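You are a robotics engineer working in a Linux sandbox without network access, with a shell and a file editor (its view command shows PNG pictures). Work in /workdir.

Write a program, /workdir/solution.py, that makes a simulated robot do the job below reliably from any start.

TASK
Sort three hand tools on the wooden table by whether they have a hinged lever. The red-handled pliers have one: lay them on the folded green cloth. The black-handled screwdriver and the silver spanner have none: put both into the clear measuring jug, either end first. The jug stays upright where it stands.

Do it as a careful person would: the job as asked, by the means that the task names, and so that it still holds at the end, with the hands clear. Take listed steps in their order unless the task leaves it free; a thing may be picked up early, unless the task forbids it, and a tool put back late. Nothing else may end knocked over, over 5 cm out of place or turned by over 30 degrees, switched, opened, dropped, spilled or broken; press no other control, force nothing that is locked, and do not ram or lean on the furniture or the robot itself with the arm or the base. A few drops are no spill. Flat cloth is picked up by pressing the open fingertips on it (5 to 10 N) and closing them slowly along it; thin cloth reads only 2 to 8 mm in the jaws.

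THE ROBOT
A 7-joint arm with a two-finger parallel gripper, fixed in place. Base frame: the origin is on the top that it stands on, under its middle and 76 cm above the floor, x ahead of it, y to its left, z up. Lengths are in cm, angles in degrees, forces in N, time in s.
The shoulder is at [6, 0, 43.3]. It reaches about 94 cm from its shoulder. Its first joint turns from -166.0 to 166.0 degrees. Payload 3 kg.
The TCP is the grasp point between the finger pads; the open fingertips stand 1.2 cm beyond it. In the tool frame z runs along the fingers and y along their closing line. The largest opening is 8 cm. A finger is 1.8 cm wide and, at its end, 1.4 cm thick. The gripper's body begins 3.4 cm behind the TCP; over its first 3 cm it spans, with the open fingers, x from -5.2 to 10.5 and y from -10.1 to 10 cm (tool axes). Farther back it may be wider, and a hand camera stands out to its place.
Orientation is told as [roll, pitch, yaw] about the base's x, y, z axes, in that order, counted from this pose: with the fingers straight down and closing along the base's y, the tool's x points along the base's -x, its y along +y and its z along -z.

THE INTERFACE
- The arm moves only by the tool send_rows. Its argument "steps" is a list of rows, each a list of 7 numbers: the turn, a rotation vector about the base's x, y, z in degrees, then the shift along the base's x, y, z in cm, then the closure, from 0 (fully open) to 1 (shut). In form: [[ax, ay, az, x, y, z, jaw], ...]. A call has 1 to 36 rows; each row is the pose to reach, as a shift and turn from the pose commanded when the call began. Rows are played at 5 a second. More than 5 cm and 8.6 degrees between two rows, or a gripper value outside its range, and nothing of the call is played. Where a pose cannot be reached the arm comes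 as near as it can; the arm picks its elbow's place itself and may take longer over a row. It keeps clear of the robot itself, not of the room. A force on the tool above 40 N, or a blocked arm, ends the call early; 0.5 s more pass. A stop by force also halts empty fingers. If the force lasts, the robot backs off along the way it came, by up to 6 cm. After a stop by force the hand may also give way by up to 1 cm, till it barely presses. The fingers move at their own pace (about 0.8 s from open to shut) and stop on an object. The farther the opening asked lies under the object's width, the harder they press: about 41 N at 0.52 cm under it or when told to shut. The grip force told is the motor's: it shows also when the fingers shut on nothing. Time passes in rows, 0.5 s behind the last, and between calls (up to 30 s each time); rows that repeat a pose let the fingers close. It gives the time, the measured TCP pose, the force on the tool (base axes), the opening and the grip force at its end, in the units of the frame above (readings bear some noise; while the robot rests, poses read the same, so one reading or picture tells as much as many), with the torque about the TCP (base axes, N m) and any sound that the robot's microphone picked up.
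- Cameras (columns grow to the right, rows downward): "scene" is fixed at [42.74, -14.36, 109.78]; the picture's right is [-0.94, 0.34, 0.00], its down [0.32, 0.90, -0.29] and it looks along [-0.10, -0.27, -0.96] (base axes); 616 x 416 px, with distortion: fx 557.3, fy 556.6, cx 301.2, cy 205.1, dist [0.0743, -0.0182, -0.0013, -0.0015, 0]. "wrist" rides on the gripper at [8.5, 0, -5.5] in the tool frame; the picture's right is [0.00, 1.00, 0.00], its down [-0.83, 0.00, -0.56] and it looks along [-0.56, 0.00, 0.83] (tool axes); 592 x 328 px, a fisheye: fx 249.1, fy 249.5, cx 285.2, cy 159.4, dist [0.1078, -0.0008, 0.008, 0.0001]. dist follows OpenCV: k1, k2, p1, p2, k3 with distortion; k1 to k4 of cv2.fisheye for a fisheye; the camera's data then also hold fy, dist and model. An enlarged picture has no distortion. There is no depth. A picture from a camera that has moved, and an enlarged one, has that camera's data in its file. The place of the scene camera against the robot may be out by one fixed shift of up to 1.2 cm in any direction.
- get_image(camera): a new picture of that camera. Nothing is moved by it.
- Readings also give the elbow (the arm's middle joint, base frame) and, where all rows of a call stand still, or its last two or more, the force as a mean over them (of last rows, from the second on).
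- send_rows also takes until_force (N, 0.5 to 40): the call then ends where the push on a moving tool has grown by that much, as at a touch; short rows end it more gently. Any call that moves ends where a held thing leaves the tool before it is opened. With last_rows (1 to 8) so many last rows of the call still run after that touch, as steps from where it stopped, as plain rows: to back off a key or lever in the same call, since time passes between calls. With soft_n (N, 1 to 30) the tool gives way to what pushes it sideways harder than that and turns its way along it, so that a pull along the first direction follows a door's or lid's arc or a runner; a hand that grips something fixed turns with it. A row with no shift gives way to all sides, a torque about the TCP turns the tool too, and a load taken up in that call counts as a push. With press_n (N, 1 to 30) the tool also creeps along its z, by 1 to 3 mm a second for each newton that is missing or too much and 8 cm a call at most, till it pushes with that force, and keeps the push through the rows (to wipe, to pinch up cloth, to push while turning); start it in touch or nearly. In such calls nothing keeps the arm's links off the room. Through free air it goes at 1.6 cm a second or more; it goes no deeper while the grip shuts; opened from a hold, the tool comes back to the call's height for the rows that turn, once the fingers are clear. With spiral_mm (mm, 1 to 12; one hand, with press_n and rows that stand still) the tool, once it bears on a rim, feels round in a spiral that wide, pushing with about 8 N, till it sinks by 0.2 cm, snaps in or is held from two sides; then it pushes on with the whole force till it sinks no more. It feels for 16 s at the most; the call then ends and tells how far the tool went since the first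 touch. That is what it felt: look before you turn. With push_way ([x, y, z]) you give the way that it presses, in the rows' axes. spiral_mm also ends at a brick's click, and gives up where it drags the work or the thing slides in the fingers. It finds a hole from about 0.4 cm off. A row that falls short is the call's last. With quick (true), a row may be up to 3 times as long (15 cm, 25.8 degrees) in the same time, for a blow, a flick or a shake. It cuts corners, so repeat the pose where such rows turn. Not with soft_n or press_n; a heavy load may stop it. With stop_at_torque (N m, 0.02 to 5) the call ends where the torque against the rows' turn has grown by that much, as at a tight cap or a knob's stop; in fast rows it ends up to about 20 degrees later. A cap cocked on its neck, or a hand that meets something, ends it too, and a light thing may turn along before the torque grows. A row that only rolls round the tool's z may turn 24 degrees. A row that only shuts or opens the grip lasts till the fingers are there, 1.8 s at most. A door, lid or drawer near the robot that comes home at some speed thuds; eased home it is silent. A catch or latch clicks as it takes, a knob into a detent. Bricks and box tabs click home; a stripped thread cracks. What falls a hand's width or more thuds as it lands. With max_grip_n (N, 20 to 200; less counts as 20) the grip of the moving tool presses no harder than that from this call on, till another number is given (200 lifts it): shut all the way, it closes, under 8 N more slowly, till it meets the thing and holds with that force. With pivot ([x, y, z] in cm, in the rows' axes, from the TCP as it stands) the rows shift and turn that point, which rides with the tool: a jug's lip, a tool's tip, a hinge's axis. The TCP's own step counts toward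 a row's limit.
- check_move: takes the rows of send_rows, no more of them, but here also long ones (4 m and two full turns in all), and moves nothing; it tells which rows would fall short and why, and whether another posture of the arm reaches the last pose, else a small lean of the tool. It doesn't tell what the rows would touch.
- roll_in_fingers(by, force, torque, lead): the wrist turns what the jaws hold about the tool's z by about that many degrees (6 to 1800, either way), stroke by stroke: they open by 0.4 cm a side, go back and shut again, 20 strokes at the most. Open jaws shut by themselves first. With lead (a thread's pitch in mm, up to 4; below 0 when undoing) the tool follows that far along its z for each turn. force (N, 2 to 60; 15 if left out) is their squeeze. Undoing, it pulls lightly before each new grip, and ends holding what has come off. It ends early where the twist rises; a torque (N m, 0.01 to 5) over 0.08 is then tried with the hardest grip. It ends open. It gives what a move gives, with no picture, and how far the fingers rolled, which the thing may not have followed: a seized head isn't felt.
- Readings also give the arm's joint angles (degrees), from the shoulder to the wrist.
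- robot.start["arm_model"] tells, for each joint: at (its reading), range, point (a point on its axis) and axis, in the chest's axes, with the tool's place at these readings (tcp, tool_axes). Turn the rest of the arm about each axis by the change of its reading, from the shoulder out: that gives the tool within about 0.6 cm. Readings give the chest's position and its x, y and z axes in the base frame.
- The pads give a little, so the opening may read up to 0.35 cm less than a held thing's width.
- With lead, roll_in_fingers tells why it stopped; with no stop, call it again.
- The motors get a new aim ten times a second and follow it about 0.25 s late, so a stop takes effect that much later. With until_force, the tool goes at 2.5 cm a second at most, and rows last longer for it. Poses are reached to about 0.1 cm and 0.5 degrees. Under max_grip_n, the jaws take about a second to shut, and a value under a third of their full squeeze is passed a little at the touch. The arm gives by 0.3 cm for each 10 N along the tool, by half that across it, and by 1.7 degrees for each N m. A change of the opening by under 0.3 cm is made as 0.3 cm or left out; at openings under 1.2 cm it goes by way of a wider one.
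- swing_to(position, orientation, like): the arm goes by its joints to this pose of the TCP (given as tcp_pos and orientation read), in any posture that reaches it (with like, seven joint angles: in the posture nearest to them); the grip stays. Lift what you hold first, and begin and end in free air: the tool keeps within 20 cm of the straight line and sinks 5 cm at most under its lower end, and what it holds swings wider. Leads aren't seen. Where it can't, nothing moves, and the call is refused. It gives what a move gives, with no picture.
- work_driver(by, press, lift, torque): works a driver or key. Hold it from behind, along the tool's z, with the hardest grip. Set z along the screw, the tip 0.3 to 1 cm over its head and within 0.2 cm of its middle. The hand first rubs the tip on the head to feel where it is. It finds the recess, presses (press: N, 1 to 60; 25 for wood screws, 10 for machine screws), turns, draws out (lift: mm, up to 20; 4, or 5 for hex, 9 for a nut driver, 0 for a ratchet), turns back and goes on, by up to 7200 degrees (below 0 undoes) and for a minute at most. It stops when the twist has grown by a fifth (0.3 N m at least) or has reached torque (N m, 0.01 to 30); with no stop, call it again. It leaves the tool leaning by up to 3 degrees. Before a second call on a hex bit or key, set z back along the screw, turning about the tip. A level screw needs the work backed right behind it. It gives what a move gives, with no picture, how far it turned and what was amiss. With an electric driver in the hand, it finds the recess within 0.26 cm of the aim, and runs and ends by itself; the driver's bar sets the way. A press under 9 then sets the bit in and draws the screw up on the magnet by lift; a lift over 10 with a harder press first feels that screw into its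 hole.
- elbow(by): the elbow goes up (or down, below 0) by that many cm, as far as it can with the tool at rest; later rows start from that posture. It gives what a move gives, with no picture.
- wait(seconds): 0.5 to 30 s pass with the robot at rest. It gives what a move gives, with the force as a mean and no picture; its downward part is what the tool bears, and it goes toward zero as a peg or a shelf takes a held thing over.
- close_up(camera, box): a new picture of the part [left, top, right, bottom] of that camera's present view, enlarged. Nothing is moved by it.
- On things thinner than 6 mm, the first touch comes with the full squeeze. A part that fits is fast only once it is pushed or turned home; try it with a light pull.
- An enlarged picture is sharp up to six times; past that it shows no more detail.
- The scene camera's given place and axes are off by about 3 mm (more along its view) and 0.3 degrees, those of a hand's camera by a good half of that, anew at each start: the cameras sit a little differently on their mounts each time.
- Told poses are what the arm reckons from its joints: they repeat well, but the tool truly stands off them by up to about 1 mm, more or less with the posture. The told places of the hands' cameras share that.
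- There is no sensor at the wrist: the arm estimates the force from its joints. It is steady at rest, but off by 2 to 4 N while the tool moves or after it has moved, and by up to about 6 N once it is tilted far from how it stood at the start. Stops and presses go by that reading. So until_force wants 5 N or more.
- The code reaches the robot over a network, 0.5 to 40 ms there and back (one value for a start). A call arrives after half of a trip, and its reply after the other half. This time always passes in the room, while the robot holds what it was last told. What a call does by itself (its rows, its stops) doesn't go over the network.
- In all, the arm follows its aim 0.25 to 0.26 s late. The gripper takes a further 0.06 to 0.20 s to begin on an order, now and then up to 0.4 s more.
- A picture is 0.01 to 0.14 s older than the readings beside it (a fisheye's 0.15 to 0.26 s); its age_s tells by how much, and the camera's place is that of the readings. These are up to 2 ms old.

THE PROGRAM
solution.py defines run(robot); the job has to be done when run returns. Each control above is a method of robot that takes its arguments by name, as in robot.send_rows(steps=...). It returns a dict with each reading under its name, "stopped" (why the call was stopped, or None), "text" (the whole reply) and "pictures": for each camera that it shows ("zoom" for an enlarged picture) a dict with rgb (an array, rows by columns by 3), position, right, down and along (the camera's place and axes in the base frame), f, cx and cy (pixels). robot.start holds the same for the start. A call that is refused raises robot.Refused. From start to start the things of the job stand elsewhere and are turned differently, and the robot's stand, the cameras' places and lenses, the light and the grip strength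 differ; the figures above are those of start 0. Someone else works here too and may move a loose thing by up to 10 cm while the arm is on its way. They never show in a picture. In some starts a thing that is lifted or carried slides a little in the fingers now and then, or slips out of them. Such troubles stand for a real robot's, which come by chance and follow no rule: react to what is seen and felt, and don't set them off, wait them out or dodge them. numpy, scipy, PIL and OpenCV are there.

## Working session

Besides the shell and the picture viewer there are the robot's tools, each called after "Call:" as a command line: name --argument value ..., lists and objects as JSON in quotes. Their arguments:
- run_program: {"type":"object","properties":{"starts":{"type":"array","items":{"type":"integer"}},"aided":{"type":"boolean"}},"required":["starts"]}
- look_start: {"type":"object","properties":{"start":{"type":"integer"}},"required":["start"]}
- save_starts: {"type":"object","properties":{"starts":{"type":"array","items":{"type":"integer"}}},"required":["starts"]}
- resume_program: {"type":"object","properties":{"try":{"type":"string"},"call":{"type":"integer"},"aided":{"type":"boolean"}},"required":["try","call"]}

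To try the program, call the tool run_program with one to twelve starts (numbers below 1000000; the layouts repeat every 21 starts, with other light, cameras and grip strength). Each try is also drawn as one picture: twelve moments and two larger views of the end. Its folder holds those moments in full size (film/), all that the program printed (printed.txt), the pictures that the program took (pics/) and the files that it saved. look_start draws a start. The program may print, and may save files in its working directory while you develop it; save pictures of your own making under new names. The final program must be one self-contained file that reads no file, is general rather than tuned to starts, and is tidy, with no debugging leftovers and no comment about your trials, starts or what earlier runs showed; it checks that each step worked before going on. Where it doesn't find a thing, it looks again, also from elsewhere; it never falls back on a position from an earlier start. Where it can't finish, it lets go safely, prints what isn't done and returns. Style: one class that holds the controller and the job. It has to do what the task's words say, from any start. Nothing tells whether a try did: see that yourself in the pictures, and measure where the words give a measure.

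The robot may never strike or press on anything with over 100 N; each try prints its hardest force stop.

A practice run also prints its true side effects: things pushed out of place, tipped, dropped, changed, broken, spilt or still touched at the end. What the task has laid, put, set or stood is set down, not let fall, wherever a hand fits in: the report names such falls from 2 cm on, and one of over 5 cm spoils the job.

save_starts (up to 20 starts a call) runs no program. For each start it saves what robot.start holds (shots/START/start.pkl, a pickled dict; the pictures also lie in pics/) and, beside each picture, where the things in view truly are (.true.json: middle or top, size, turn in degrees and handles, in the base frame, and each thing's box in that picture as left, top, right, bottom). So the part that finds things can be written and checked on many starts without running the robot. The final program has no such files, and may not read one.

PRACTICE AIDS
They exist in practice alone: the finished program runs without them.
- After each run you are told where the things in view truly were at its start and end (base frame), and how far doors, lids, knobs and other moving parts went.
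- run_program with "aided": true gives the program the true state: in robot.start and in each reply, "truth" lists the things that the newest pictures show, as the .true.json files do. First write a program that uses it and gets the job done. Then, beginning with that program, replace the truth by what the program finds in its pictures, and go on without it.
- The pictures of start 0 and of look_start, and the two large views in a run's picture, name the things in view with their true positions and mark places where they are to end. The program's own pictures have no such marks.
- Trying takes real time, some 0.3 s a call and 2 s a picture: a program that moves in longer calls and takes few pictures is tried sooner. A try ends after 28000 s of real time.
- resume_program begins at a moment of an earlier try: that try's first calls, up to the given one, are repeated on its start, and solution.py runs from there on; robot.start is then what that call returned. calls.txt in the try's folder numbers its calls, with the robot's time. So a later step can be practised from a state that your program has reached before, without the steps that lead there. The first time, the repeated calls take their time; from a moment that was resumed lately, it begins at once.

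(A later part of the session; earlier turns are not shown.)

View /workdir/dev/v.png

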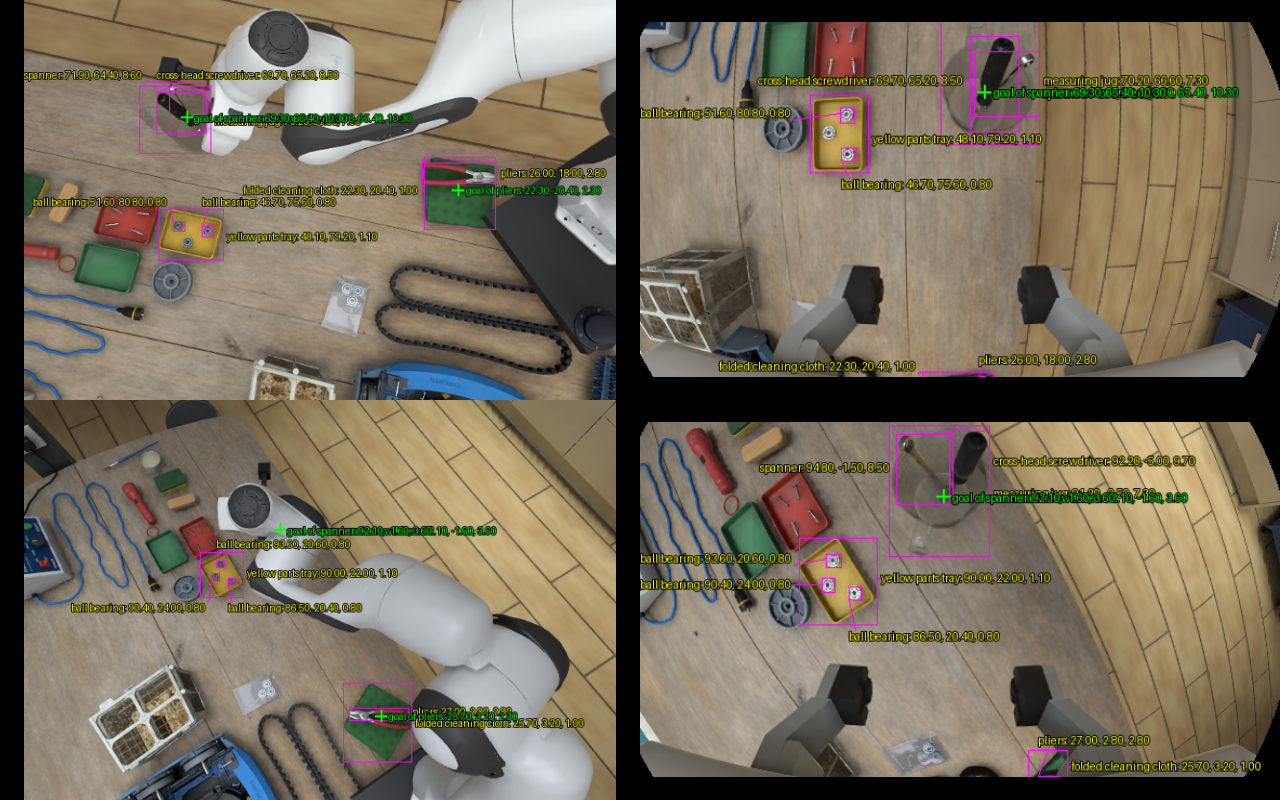

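Call:
run_program --starts '[1019,1020,1021,1022,1023,1024,1025,1026,1027,1028]' --aided false

```text
start 1019: the program ran to its end; ended at 386 s after 265 calls; force stops 0; side effects: none; picture: runs/041_start1019/film.png
truly, at the start (base frame, cm): pliers middle [66.3, 19.1, 0.8], turned -71.0 degrees; folded cleaning cloth middle [28.6, -2.7, 1.0], turned 68.0 degrees; cross-head screwdriver middle [78.2, 31.2, 1.4], turned -87.0 degrees; measuring jug middle [99.2, -0.8, 7.3], turned -24.0 degrees; spanner middle [77.0, -2.0, 0.4], turned -158.0 degrees; right hood latch middle [36.4, 60.0, 34.6], turned to 0.0 degrees (shut 90.0, open 0.0); pump seal screw middle [25.5, 45.3, 10.6], turned to 0.0 degrees (shut 0.0, open 720.0); pump grille middle [25.4, 53.8, 15.6], turned 0.0 degrees; track link middle [39.4, 27.9, 1.4], turned to 0.0 degrees (shut 0.0, open 50.0); track link middle [41.0, 24.2, 1.4], turned to 0.0 degrees (shut 0.0, open 50.0); track link middle [37.9, 26.1, 1.4], turned to 0.0 degrees (shut 0.0, open 50.0); track link middle [42.7, 29.9, 1.4], turned to 0.0 degrees (shut 0.0, open 50.0); track link middle [35.2, 27.6, 1.4], turned to 0.0 degrees (shut 0.0, open 50.0); track link middle [40.8, 20.8, 1.4], turned to -0.0 degrees (shut 0.0, open 50.0); pump impeller middle [25.4, 53.8, 13.8], turned to 0.0 degrees (shut 0.0, open 360.0); track link middle [33.8, 26.3, 1.4], turned to 0.0 degrees (shut 0.0, open 50.0)
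truly, at the end (base frame, cm): pliers middle [28.0, -2.9, 2.8], turned -68.0 degrees; folded cleaning cloth middle [28.6, -2.7, 1.0], turned 68.0 degrees; cross-head screwdriver middle [97.9, -1.9, 8.9], turned 152.0 degrees; measuring jug middle [99.2, -0.8, 7.3], turned -24.0 degrees; spanner middle [98.3, -0.1, 7.8], turned 168.0 degrees; ball bearing middle [86.5, 20.4, 0.8], turned 0.0 degrees; ball bearing middle [93.6, 20.6, 0.8], turned 0.0 degrees; yellow parts tray middle [90.0, 22.0, 1.1], turned 0.0 degrees; ball bearing middle [90.4, 24.0, 0.8], turned 0.0 degrees
truly, parts that move: right hood latch turns from 90 (shut) to 0 (open) degrees: 0 at the start, 0 to 0 on the way, 0 at the end; pump seal screw turns from 0 (shut) to 720 (open) degrees: 0 at the start, 0 to 0 on the way, 0 at the end; track link turns from 0 (shut) to 50 (open) degrees: 0 at the start, 0 to 0 on the way, 0 at the end; track link turns from 0 (shut) to 50 (open) degrees: 0 at the start, 0 to 0 on the way, 0 at the end; track link turns from 0 (shut) to 50 (open) degrees: 0 at the start, 0 to 0 on the way, 0 at the end; track link turns from 0 (shut) to 50 (open) degrees: 0 at the start, 0 to 0 on the way, 0 at the end; track link turns from 0 (shut) to 50 (open) degrees: 0 at the start, 0 to 0 on the way, 0 at the end; track link turns from 0 (shut) to 50 (open) degrees: -0 at the start, -0 to -0 on the way, -0 at the end

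start 1020: the program ran to its end; ended at 328 s after 241 calls; force stops 0; side effects: none; picture: runs/041_start1020/film.png
truly, at the start (base frame, cm): pliers middle [62.2, -10.0, 0.8], turned -173.0 degrees; folded cleaning cloth middle [26.9, -8.2, 1.0], turned -178.0 degrees; cross-head screwdriver middle [67.4, 18.5, 1.4], turned -8.0 degrees; measuring jug middle [92.8, -1.0, 7.3], turned -85.0 degrees; spanner middle [62.8, 4.0, 0.4], turned -85.0 degrees
truly, at the end (base frame, cm): pliers middle [27.1, -7.9, 2.8], turned 139.0 degrees; folded cleaning cloth middle [26.9, -8.2, 1.0], turned -178.0 degrees; cross-head screwdriver middle [92.4, 0.3, 8.6], turned 84.0 degrees; measuring jug middle [92.8, -1.0, 7.3], turned -86.0 degrees; spanner middle [94.2, 0.7, 8.1], turned -158.0 degrees; ball bearing middle [86.5, 15.4, 0.8], turned 0.0 degrees; yellow parts tray middle [90.0, 17.0, 1.1], turned 0.0 degrees; ball bearing middle [90.4, 19.0, 0.8], turned 0.0 degrees; ball bearing middle [93.6, 15.6, 0.8], turned 0.0 degrees
truly, parts that move: track link turns from 0 (shut) to 50 (open) degrees: -0 at the start, -0 to -0 on the way, -0 at the end; track link turns from 0 (shut) to 50 (open) degrees: -0 at the start, -0 to -0 on the way, -0 at the end; track link turns from 0 (shut) to 50 (open) degrees: -0 at the start, -0 to -0 on the way, -0 at the end; track link turns from 0 (shut) to 50 (open) degrees: -0 at the start, -0 to -0 on the way, -0 at the end; track link turns from 0 (shut) to 50 (open) degrees: -0 at the start, -0 to -0 on the way, -0 at the end; track link turns from 0 (shut) to 50 (open) degrees: 0 at the start, 0 to 0 on the way, 0 at the end; filter basket lid turns from 0 (shut) to 120 (open) degrees: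 10.8 at the start, 10.8 to 10.8 on the way, 10.8 at the end; track link turns from 0 (shut) to 50 (open) degrees: 0 at the start, 0 to 0 on the way, 0 at the end

start 1021: the program ran to its end; ended at 279 s after 199 calls; force stops 0; side effects: none; picture: runs/041_start1021/film.png
truly, at the start (base frame, cm): pliers middle [40.0, 40.2, 0.8], turned -61.0 degrees; folded cleaning cloth middle [25.6, 19.9, 1.0], turned 107.0 degrees; cross-head screwdriver middle [29.9, 62.1, 1.4], turned 98.0 degrees; measuring jug middle [58.5, 57.3, 7.3], turned -139.0 degrees; spanner middle [62.4, 41.7, 0.4], turned 61.0 degrees
truly, at the end (base frame, cm): pliers middle [25.3, 20.8, 2.8], turned -128.0 degrees; folded cleaning cloth middle [25.6, 19.9, 1.0], turned 107.0 degrees; cross-head screwdriver middle [60.9, 59.1, 8.6], turned -72.0 degrees; measuring jug middle [58.5, 57.3, 7.3], turned -139.0 degrees; spanner middle [58.7, 60.9, 8.5], turned -64.0 degrees; ball bearing middle [46.8, 68.5, 0.8], turned 45.0 degrees; yellow parts tray middle [48.1, 72.1, 1.1], turned 45.0 degrees; ball bearing middle [47.0, 73.8, 0.8], turned 45.0 degrees; ball bearing middle [51.6, 73.7, 0.8], turned 45.0 degrees
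truly, parts that move: track link turns from 0 (shut) to 50 (open) degrees: 0 at the start, 0 to 0 on the way, 0 at the end; track link turns from 0 (shut) to 50 (open) degrees: 0 at the start, 0 to 0 on the way, 0 at the end; track link turns from 0 (shut) to 50 (open) degrees: 0 at the start, 0 to 0 on the way, 0 at the end; track link turns from 0 (shut) to 50 (open) degrees: 0 at the start, 0 to 0 on the way, 0 at the end; track link turns from 0 (shut) to 50 (open) degrees: 0 at the start, 0 to 0 on the way, 0 at the end; track link turns from 0 (shut) to 50 (open) degrees: -0 at the start, -0 to -0 on the way, -0 at the end; track link turns from 0 (shut) to 50 (open) degrees: -0 at the start, -0 to -0 on the way, -0 at the end; track link turns from 0 (shut) to 50 (open) degrees: -0 at the start, -0 to -0 on the way, -0 at the end

start 1022: the program ran to its end; ended at 691 s after 498 calls; force stops 0; side effects: none; picture: runs/041_start1022/film.png
truly, at the start (base frame, cm): pliers middle [43.3, 35.1, 0.8], turned -48.0 degrees; folded cleaning cloth middle [24.5, 20.4, 1.0], turned 123.0 degrees; cross-head screwdriver middle [24.8, 65.0, 1.4], turned 148.0 degrees; measuring jug middle [52.4, 56.9, 7.3], turned -72.0 degrees; spanner middle [43.1, 47.4, 0.4], turned 135.0 degrees; track link middle [7.1, 36.5, 1.4], turned to -0.0 degrees (shut 0.0, open 50.0); track link middle [6.3, 32.8, 1.4], turned to -0.0 degrees (shut 0.0, open 50.0)
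truly, at the end (base frame, cm): pliers middle [25.1, 19.7, 2.8], turned -128.0 degrees; folded cleaning cloth middle [24.5, 20.4, 1.0], turned 123.0 degrees; cross-head screwdriver middle [52.3, 58.0, 8.5], turned -152.0 degrees; measuring jug middle [52.4, 56.9, 7.3], turned -72.0 degrees; spanner middle [53.9, 60.5, 8.6], turned -128.0 degrees; ball bearing middle [39.7, 68.5, 0.8], turned 45.0 degrees; yellow parts tray middle [41.0, 72.1, 1.1], turned 45.0 degrees; ball bearing middle [39.9, 73.8, 0.8], turned 45.0 degrees; ball bearing middle [44.6, 73.7, 0.8], turned 45.0 degrees
truly, parts that move: track link turns from 0 (shut) to 50 (open) degrees: -0 at the start, -0 to -0 on the way, -0 at the end; track link turns from 0 (shut) to 50 (open) degrees: -0 at the start, -0 to -0 on the way, -0 at the end; track link turns from 0 (shut) to 50 (open) degrees: -0 at the start, -0 to -0 on the way, -0 at the end; track link turns from 0 (shut) to 50 (open) degrees: 0 at the start, 0 to 0 on the way, 0 at the end; filter basket catch turns from 90 (shut) to 0 (open) degrees: 0 at the start, 0 to 0 on the way, 0 at the end; filter basket lid turns from 0 (shut) to 120 (open) degrees: 10.8 at the start, 10.8 to 10.8 on the way, 10.8 at the end; front right wheel turns from 0 (shut) to 360 (open) degrees: -0 at the start, -0 to -0 on the way, -0 at the end; track link turns from 0 (shut) to 50 (open) degrees: 0 at the start, 0 to 0 on the way, 0 at the end
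Starting this step afresh: the fingers did not get the pliers.
Starting this step afresh: the pliers slipped out of the fingers.
Starting this step afresh: the spanner slipped out of the fingers.
Starting this step afresh: the spanner slipped out of the fingers.
Starting this step afresh: the spanner slipped out of the fingers.
Starting this step afresh: the spanner slipped out of the fingers.

start 1023: the program ran to its end; ended at 428 s after 292 calls; force stops 0; side effects: none; picture: runs/041_start1023/film.png
truly, at the start (base frame, cm): pliers middle [34.5, 47.7, 0.8], turned 118.0 degrees; folded cleaning cloth middle [18.8, 14.0, 1.0], turned -140.0 degrees; cross-head screwdriver middle [20.4, 82.5, 1.4], turned -56.0 degrees; measuring jug middle [58.3, 71.1, 7.3], turned 49.0 degrees; spanner middle [62.6, 50.3, 0.4], turned 41.0 degrees; right hood latch middle [-16.7, 68.2, 34.6], turned to 0.0 degrees (shut 90.0, open 0.0); pump seal screw middle [-14.0, 50.1, 10.6], turned to 0.0 degrees (shut 0.0, open 720.0); track link middle [5.3, 42.6, 1.4], turned to 0.0 degrees (shut 0.0, open 50.0); track link middle [5.4, 44.4, 1.4], turned to 0.0 degrees (shut 0.0, open 50.0); pump grille middle [-20.1, 56.0, 15.6], turned 45.0 degrees; track link middle [8.3, 45.3, 1.4], turned to 0.0 degrees (shut 0.0, open 50.0); track link middle [2.4, 41.4, 1.4], turned to 0.0 degrees (shut 0.0, open 50.0); track link middle [2.4, 39.6, 1.4], turned to 0.0 degrees (shut 0.0, open 50.0); track link middle [10.8, 36.8, 1.4], turned to -0.0 degrees (shut 0.0, open 50.0); track link middle [8.1, 47.6, 1.4], turned to 0.0 degrees (shut 0.0, open 50.0); track link middle [13.4, 39.9, 1.4], turned to -0.0 degrees (shut 0.0, open 50.0)
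truly, at the end (base frame, cm): pliers middle [18.6, 13.2, 2.8], turned -3.0 degrees; folded cleaning cloth middle [18.8, 14.0, 1.0], turned -140.0 degrees; cross-head screwdriver middle [57.0, 70.0, 8.6], turned -53.0 degrees; measuring jug middle [58.3, 71.1, 7.3], turned 49.0 degrees; spanner middle [57.8, 72.4, 8.5], turned -98.0 degrees; ball bearing middle [46.8, 75.6, 0.8], turned 45.0 degrees; yellow parts tray middle [48.1, 79.2, 1.1], turned 45.0 degrees; ball bearing middle [47.0, 80.9, 0.8], turned 45.0 degrees; ball bearing middle [51.6, 80.7, 0.8], turned 45.0 degrees
truly, parts that move: right hood latch turns from 90 (shut) to 0 (open) degrees: 0 at the start, 0 to 0 on the way, 0 at the end; pump seal screw turns from 0 (shut) to 720 (open) degrees: 0 at the start, 0 to 0 on the way, 0 at the end; track link turns from 0 (shut) to 50 (open) degrees: 0 at the start, 0 to 0 on the way, 0 at the end; track link turns from 0 (shut) to 50 (open) degrees: 0 at the start, 0 to 0 on the way, 0 at the end; track link turns from 0 (shut) to 50 (open) degrees: 0 at the start, 0 to 0 on the way, 0 at the end; track link turns from 0 (shut) to 50 (open) degrees: 0 at the start, 0 to 0 on the way, 0 at the end; track link turns from 0 (shut) to 50 (open) degrees: 0 at the start, 0 to 0 on the way, 0 at the end; track link turns from 0 (shut) to 50 (open) degrees: -0 at the start, -0 to -0 on the way, -0 at the end
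Starting this step afresh: the fingers did not get the pliers.

start 1024: the program ran to its end; ended at 387 s after 269 calls; force stops 0; side effects: none; picture: runs/041_start1024/film.png
truly, at the start (base frame, cm): pliers middle [74.2, -20.4, 0.8], turned 87.0 degrees; folded cleaning cloth middle [79.2, -43.7, 1.0], turned 32.0 degrees; cross-head screwdriver middle [61.8, -18.5, 1.4], turned -103.0 degrees; measuring jug middle [82.9, 27.9, 7.3], turned -142.0 degrees; spanner middle [91.8, -8.6, 0.4], turned -169.0 degrees; green parts tray middle [51.5, 16.5, 1.1], turned 90.0 degrees; cleaner cable plug middle [43.0, 8.3, 1.5], turned -2.0 degrees; pan-head screw middle [60.9, 12.7, 0.9], turned 80.0 degrees; pan-head screw middle [61.4, 18.7, 0.9], turned 110.0 degrees; red parts tray middle [63.0, 15.5, 1.1], turned 90.0 degrees; small o-ring middle [50.5, 26.2, 0.2], turned 90.0 degrees; spare wheel middle [51.5, 1.5, 0.9], turned 90.0 degrees
truly, at the end (base frame, cm): pliers middle [75.8, -45.2, 2.8], turned -44.0 degrees; folded cleaning cloth middle [79.2, -43.7, 1.0], turned 32.0 degrees; cross-head screwdriver middle [84.9, 25.7, 9.7], turned 79.0 degrees; measuring jug middle [83.0, 28.0, 7.3], turned -142.0 degrees; spanner middle [86.1, 30.6, 8.2], turned -136.0 degrees; nail brush middle [64.0, 30.0, 1.7], turned 170.0 degrees; sponge middle [64.0, 39.5, 1.6]; pan-head screw middle [64.9, 18.5, 0.9], turned 76.0 degrees; pan-head screw middle [61.4, 18.7, 0.9], turned 110.0 degrees; torch middle [51.5, 36.5, 2.2], turned 94.0 degrees; grease tub middle [62.0, 50.0, 1.7], turned 90.0 degrees; red parts tray middle [63.0, 15.5, 1.1], turned 90.0 degrees; pan-head screw middle [65.5, 12.5, 0.9], turned 98.0 degrees;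 small o-ring middle [50.5, 26.2, 0.2], turned 90.0 degrees; pan-head screw middle [60.9, 12.7, 0.9], turned 80.0 degrees
truly, parts that move: track link turns from 0 (shut) to 50 (open) degrees: -0 at the start, -0 to -0 on the way, -0 at the end; track link turns from 0 (shut) to 50 (open) degrees: -0 at the start, -0 to -0 on the way, -0 at the end; track link turns from 0 (shut) to 50 (open) degrees: 0 at the start, 0 to 0 on the way, 0 at the end; track link turns from 0 (shut) to 50 (open) degrees: -0 at the start, -0 to -0 on the way, -0 at the end; track link turns from 0 (shut) to 50 (open) degrees: 0 at the start, 0 to 0 on the way, 0 at the end; track link turns from 0 (shut) to 50 (open) degrees: 0 at the start, 0 to 0 on the way, 0 at the end; track link turns from 0 (shut) to 50 (open) degrees: 0 at the start, 0 to 0 on the way, 0 at the end; track link turns from 0 (shut) to 50 (open) degrees: -0 at the start, -0 to -0 on the way, -0 at the end

start 1025: the program ran to its end; ended at 428 s after 304 calls; force stops 0; side effects: none; picture: runs/041_start1025/film.png
truly, at the start (base frame, cm): pliers middle [55.8, 0.3, 0.8], turned 101.0 degrees; folded cleaning cloth middle [24.9, -2.6, 1.0], turned -5.0 degrees; cross-head screwdriver middle [65.5, 17.6, 1.4], turned -164.0 degrees; measuring jug middle [95.6, -2.5, 7.3], turned 20.0 degrees; spanner middle [71.9, -5.0, 0.4], turned -153.0 degrees; right hood latch middle [31.4, 60.0, 34.6], turned to 0.0 degrees (shut 90.0, open 0.0); pump seal screw middle [20.5, 45.3, 10.6], turned to 0.0 degrees (shut 0.0, open 720.0); pump grille middle [20.4, 53.8, 15.6], turned 0.0 degrees; pump impeller middle [20.4, 53.8, 13.8], turned to 0.0 degrees (shut 0.0, open 360.0); front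 right wheel middle [38.4, 50.2, 7.5], turned to -0.0 degrees (shut 0.0, open 360.0); hood safety button middle [31.4, 60.4, 15.1], slid to -0.0 (shut 0.0, open 0.3); cleaner hood middle [20.5, 64.0, 23.8], turned to 80.0 degrees (shut 0.0, open 100.0); filter basket lid middle [53.4, 55.2, 16.5], turned to 10.8 degrees (shut 0.0, open 120.0); track link middle [34.0, 35.1, 1.4], turned to -0.0 degrees (shut 0.0, open 50.0); track link middle [34.4, 27.9, 1.4], turned to 0.0 degrees (shut 0.0, open 50.0); track link middle [37.5, 33.2, 1.4], turned to 0.0 degrees (shut 0.0, open 50.0)
truly, at the end (base frame, cm): pliers middle [27.2, -3.7, 2.8], turned 52.0 degrees; folded cleaning cloth middle [24.9, -2.6, 1.0], turned -4.0 degrees; cross-head screwdriver middle [93.1, -4.5, 8.7], turned 134.0 degrees; measuring jug middle [95.5, -2.5, 7.3], turned 20.0 degrees; spanner middle [96.0, -5.1, 8.5], turned 136.0 degrees; ball bearing middle [81.5, 20.4, 0.8], turned 0.0 degrees; ball bearing middle [88.6, 20.6, 0.8], turned 0.0 degrees; yellow parts tray middle [85.0, 22.0, 1.1], turned 0.0 degrees; ball bearing middle [85.4, 24.0, 0.8], turned 0.0 degrees; pan-head screw middle [97.5, 19.5, 0.9], turned 8.0 degrees
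truly, parts that move: right hood latch turns from 90 (shut) to 0 (open) degrees: 0 at the start, 0 to 0 on the way, 0 at the end; pump seal screw turns from 0 (shut) to 720 (open) degrees: 0 at the start, 0 to 0 on the way, 0 at the end; pump impeller turns from 0 (shut) to 360 (open) degrees: 0 at the start, 0 to 0 on the way, 0 at the end; front right wheel turns from 0 (shut) to 360 (open) degrees: -0 at the start, -0 to -0 on the way, -0 at the end; hood safety button slides from 0 (shut) to 3 (open) mm: -0 at the start, -0 to -0 on the way, -0 at the end; cleaner hood turns from 0 (shut) to 100 (open) degrees: 80 at the start, 80 to 80 on the way, 80 at the end; filter basket lid turns from 0 (shut) to 120 (open) degrees: 10.8 at the start, 10.8 to 10.8 on the way, 10.8 at the end; track link turns from 0 (shut) to 50 (open) degrees: -0 at the start, -0 to -0 on the way, -0 at the end
Starting this step afresh: the spanner slipped out of the fingers.
Starting this step afresh: the fingers did not get the spanner.

start 1026: the program ran to its end; ended at 561 s after 391 calls; force stops 0; side effects: none; picture: runs/041_start1026/film.png
truly, at the start (base frame, cm): pliers middle [59.8, -2.6, 0.8], turned 109.0 degrees; folded cleaning cloth middle [38.7, 8.2, 1.0], turned -82.0 degrees; cross-head screwdriver middle [61.9, 17.8, 1.4], turned 81.0 degrees; measuring jug middle [80.1, -5.1, 7.3], turned -66.0 degrees; spanner middle [76.6, 25.9, 0.4], turned -65.0 degrees; track link middle [40.8, 20.8, 1.4], turned to -0.0 degrees (shut 0.0, open 50.0); track link middle [41.0, 24.2, 1.4], turned to 0.0 degrees (shut 0.0, open 50.0); track link middle [37.7, 18.7, 1.4], turned to -0.0 degrees (shut 0.0, open 50.0); track link middle [37.9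, 26.1, 1.4], turned to 0.0 degrees (shut 0.0, open 50.0); track link middle [39.4, 27.9, 1.4], turned to 0.0 degrees (shut 0.0, open 50.0); track link middle [42.7, 29.9, 1.4], turned to 0.0 degrees (shut 0.0, open 50.0); bagged ball bearing middle [49.0, 26.6, 0.5], turned 20.0 degrees; track link middle [33.6, 18.4, 1.4], turned to -0.0 degrees (shut 0.0, open 50.0); bagged ball bearing middle [51.6, 26.6, 0.5], turned 39.0 degrees; bagged ball bearing middle [49.9, 29.0, 0.5], turned 0.0 degrees; track link middle [35.2, 27.6, 1.4], turned to 0.0 degrees (shut 0.0, open 50.0)
truly, at the end (base frame, cm): pliers middle [39.8, 9.3, 2.8], turned -172.0 degrees; folded cleaning cloth middle [38.8, 8.2, 1.0], turned -82.0 degrees; cross-head screwdriver middle [79.6, -6.8, 9.7], turned 93.0 degrees; measuring jug middle [80.1, -5.1, 7.3], turned -66.0 degrees; spanner middle [76.6, -2.9, 8.6], turned -18.0 degrees; ball bearing middle [86.5, 20.4, 0.8], turned 0.0 degrees
truly, parts that move: track link turns from 0 (shut) to 50 (open) degrees: -0 at the start, -0 to -0 on the way, -0 at the end; track link turns from 0 (shut) to 50 (open) degrees: 0 at the start, 0 to 0 on the way, 0 at the end; track link turns from 0 (shut) to 50 (open) degrees: -0 at the start, -0 to -0 on the way, -0 at the end; track link turns from 0 (shut) to 50 (open) degrees: 0 at the start, 0 to 0 on the way, 0 at the end; track link turns from 0 (shut) to 50 (open) degrees: 0 at the start, 0 to 0 on the way, 0 at the end; track link turns from 0 (shut) to 50 (open) degrees: 0 at the start, 0 to 0 on the way, 0 at the end; track link turns from 0 (shut) to 50 (open) degrees: -0 at the start, -0 to -0 on the way, -0 at the end; track link turns from 0 (shut) to 50 (open) degrees: 0 at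 the start, 0 to 0 on the way, 0 at the end
Starting this step afresh: the spanner slipped out of the fingers.
Starting this step afresh: the spanner slipped out of the fingers.
Starting this step afresh: the spanner slipped out of the fingers.

start 1027: the program ran to its end; ended at 271 s after 198 calls; force stops 0; side effects: none; picture: runs/041_start1027/film.png
truly, at the start (base frame, cm): pliers middle [45.6, 38.3, 0.8], turned -90.0 degrees; folded cleaning cloth middle [28.6, 24.4, 1.0], turned 75.0 degrees; cross-head screwdriver middle [28.6, 52.8, 1.4], turned -34.0 degrees; measuring jug middle [61.9, 64.7, 7.3], turned 96.0 degrees; spanner middle [51.1, 53.9, 0.4], turned -28.0 degrees; filter basket lid middle [-1.2, 76.8, 16.5], turned to 10.8 degrees (shut 0.0, open 120.0); front right wheel middle [-8.3, 62.7, 7.5], turned to -0.0 degrees (shut 0.0, open 360.0); pump seal screw middle [-17.5, 46.6, 10.6], turned to 0.0 degrees (shut 0.0, open 720.0); track link middle [5.6, 47.8, 1.4], turned to 0.0 degrees (shut 0.0, open 50.0); track link middle [3.0, 50.0, 1.4], turned to 0.0 degrees (shut 0.0, open 50.0); pump grille middle [-23.6, 52.5, 15.6], turned 45.0 degrees; track link middle [4.6, 44.1, 1.4], turned to 0.0 degrees (shut 0.0, open 50.0); track link middle [-0.8, 48.9, 1.4], turned to -0.0 degrees (shut 0.0, open 50.0); track link middle [8.4, 42.6, 1.4], turned to 0.0 degrees (shut 0.0, open 50.0); track link middle [4.8, 41.7, 1.4], turned to 0.0 degrees (shut 0.0, open 50.0); track link middle [1.8, 40.9, 1.4], turned to 0.0 degrees (shut 0.0, open 50.0)
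truly, at the end (base frame, cm): pliers middle [28.4, 25.3, 2.8], turned -149.0 degrees; folded cleaning cloth middle [28.6, 24.4, 1.0], turned 75.0 degrees; cross-head screwdriver middle [63.6, 63.8, 8.7], turned -81.0 degrees; measuring jug middle [61.9, 64.7, 7.3], turned 97.0 degrees; spanner middle [61.7, 65.4, 8.4], turned -69.0 degrees; ball bearing middle [43.2, 72.1, 0.8], turned 45.0 degrees; yellow parts tray middle [44.5, 75.7, 1.1], turned 45.0 degrees; ball bearing middle [48.1, 77.2, 0.8], turned 45.0 degrees; ball bearing middle [43.4, 77.4, 0.8], turned 45.0 degrees
truly, parts that move: filter basket lid turns from 0 (shut) to 120 (open) degrees: 10.8 at the start, 10.8 to 10.8 on the way, 10.8 at the end; front right wheel turns from 0 (shut) to 360 (open) degrees: -0 at the start, -0 to -0 on the way, -0 at the end; pump seal screw turns from 0 (shut) to 720 (open) degrees: 0 at the start, 0 to 0 on the way, 0 at the end; track link turns from 0 (shut) to 50 (open) degrees: 0 at the start, 0 to 0 on the way, 0 at the end; track link turns from 0 (shut) to 50 (open) degrees: 0 at the start, 0 to 0 on the way, 0 at the end; track link turns from 0 (shut) to 50 (open) degrees: 0 at the start, 0 to 0 on the way, 0 at the end; track link turns from 0 (shut) to 50 (open) degrees: -0 at the start, -0 to -0 on the way, -0 at the end; track link turns from 0 (shut) to 50 (open) degrees: 0 at the start, 0 to 0 on the way, 0 at the end

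start 1028: the program ran to its end; ended at 432 s after 307 calls; force stops 0; side effects: none; picture: runs/041_start1028/film.png
truly, at the start (base frame, cm): pliers middle [86.1, -24.6, 0.8], turned -93.0 degrees; folded cleaning cloth middle [67.1, -52.1, 1.0], turned -178.0 degrees; cross-head screwdriver middle [44.0, -27.3, 1.4], turned 12.0 degrees; measuring jug middle [71.4, 24.4, 7.3], turned 13.0 degrees; spanner middle [65.1, 3.1, 0.4], turned -87.0 degrees; ball bearing middle [51.0, 0.4, 0.8], turned 90.0 degrees; ball bearing middle [54.4, 3.6, 0.8], turned 90.0 degrees; spare wheel middle [41.5, 1.5, 0.9], turned 90.0 degrees; yellow parts tray middle [53.0, 0.0, 1.1], turned 90.0 degrees; pan-head screw middle [50.9, 12.7, 0.9], turned 80.0 degrees; pan-head screw middle [55.5, 12.5, 0.9], turned 98.0 degrees; ball bearing middle [54.6, -3.5, 0.8], turned 90.0 degrees; red parts tray middle [53.0, 15.5, 1.1], turned 90.0 degrees; cleaner cable plug middle [33.0, 8.3, 1.5], turned -2.0 degrees; green parts tray middle [41.5, 16.5, 1.1], turned 90.0 degrees; pan-head screw middle [51.4, 18.7, 0.9], turned 110.0 degrees
truly, at the end (base frame, cm): pliers middle [66.2, -52.1, 2.8], turned -43.0 degrees; folded cleaning cloth middle [67.1, -52.1, 1.0], turned -178.0 degrees; cross-head screwdriver middle [69.5, 23.5, 8.5], turned -16.0 degrees; measuring jug middle [71.4, 24.4, 7.3], turned 13.0 degrees; spanner middle [69.5, 26.3, 8.4], turned -63.0 degrees; track link middle [56.3, -52.3, 1.4], turned to -0.0 degrees (shut 0.0, open 50.0); track link middle [54.2, -49.1, 1.4], turned to -0.0 degrees (shut 0.0, open 50.0); track link middle [56.6, -56.3, 1.4], turned to -0.0 degrees (shut 0.0, open 50.0); track link middle [50.8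, -48.9, 1.4], turned to 0.0 degrees (shut 0.0, open 50.0); track link middle [56.4, -60.4, 1.4], turned to -0.0 degrees (shut 0.0, open 50.0); track link middle [48.9, -52.1, 1.4], turned to 0.0 degrees (shut 0.0, open 50.0); track link middle [47.1, -50.6, 1.4], turned to 0.0 degrees (shut 0.0, open 50.0); track link middle [56.4, -64.6, 1.4], turned to -0.0 degrees (shut 0.0, open 50.0); track link middle [48.7, -56.1, 1.4], turned to 0.0 degrees (shut 0.0, open 50.0); bagged ball bearing middle [48.5, -40.9, 0.5], turned 110.0 degrees; track link middle [47.4, -54.8, 1.4], turned to 0.0 degrees (shut 0.0, open 50.0)
truly, parts that move: track link turns from 0 (shut) to 50 (open) degrees: -0 at the start, -0 to -0 on the way, -0 at the end; track link turns from 0 (shut) to 50 (open) degrees: -0 at the start, -0 to -0 on the way, -0 at the end; track link turns from 0 (shut) to 50 (open) degrees: -0 at the start, -0 to -0 on the way, -0 at the end; track link turns from 0 (shut) to 50 (open) degrees: 0 at the start, 0 to 0 on the way, 0 at the end; track link turns from 0 (shut) to 50 (open) degrees: -0 at the start, -0 to -0 on the way, -0 at the end; track link turns from 0 (shut) to 50 (open) degrees: 0 at the start, 0 to 0 on the way, 0 at the end; track link turns from 0 (shut) to 50 (open) degrees: 0 at the start, 0 to 0 on the way, 0 at the end; track link turns from 0 (shut) to 50 (open) degrees: 0 at the start, 0 to 0 on the way, 0 at the end
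```

```bash
cd /workdir && cmp solution.py dev/solution_final_b.py && echo same && wc -l solution.py && python3 -c "import ast;ast.parse(open('solution.py').read());print('parses')" && grep -nE "open\(|pickle|imread|np\.load|truth" solution.py | head
```

```text
same
1693 solution.py
parses
```

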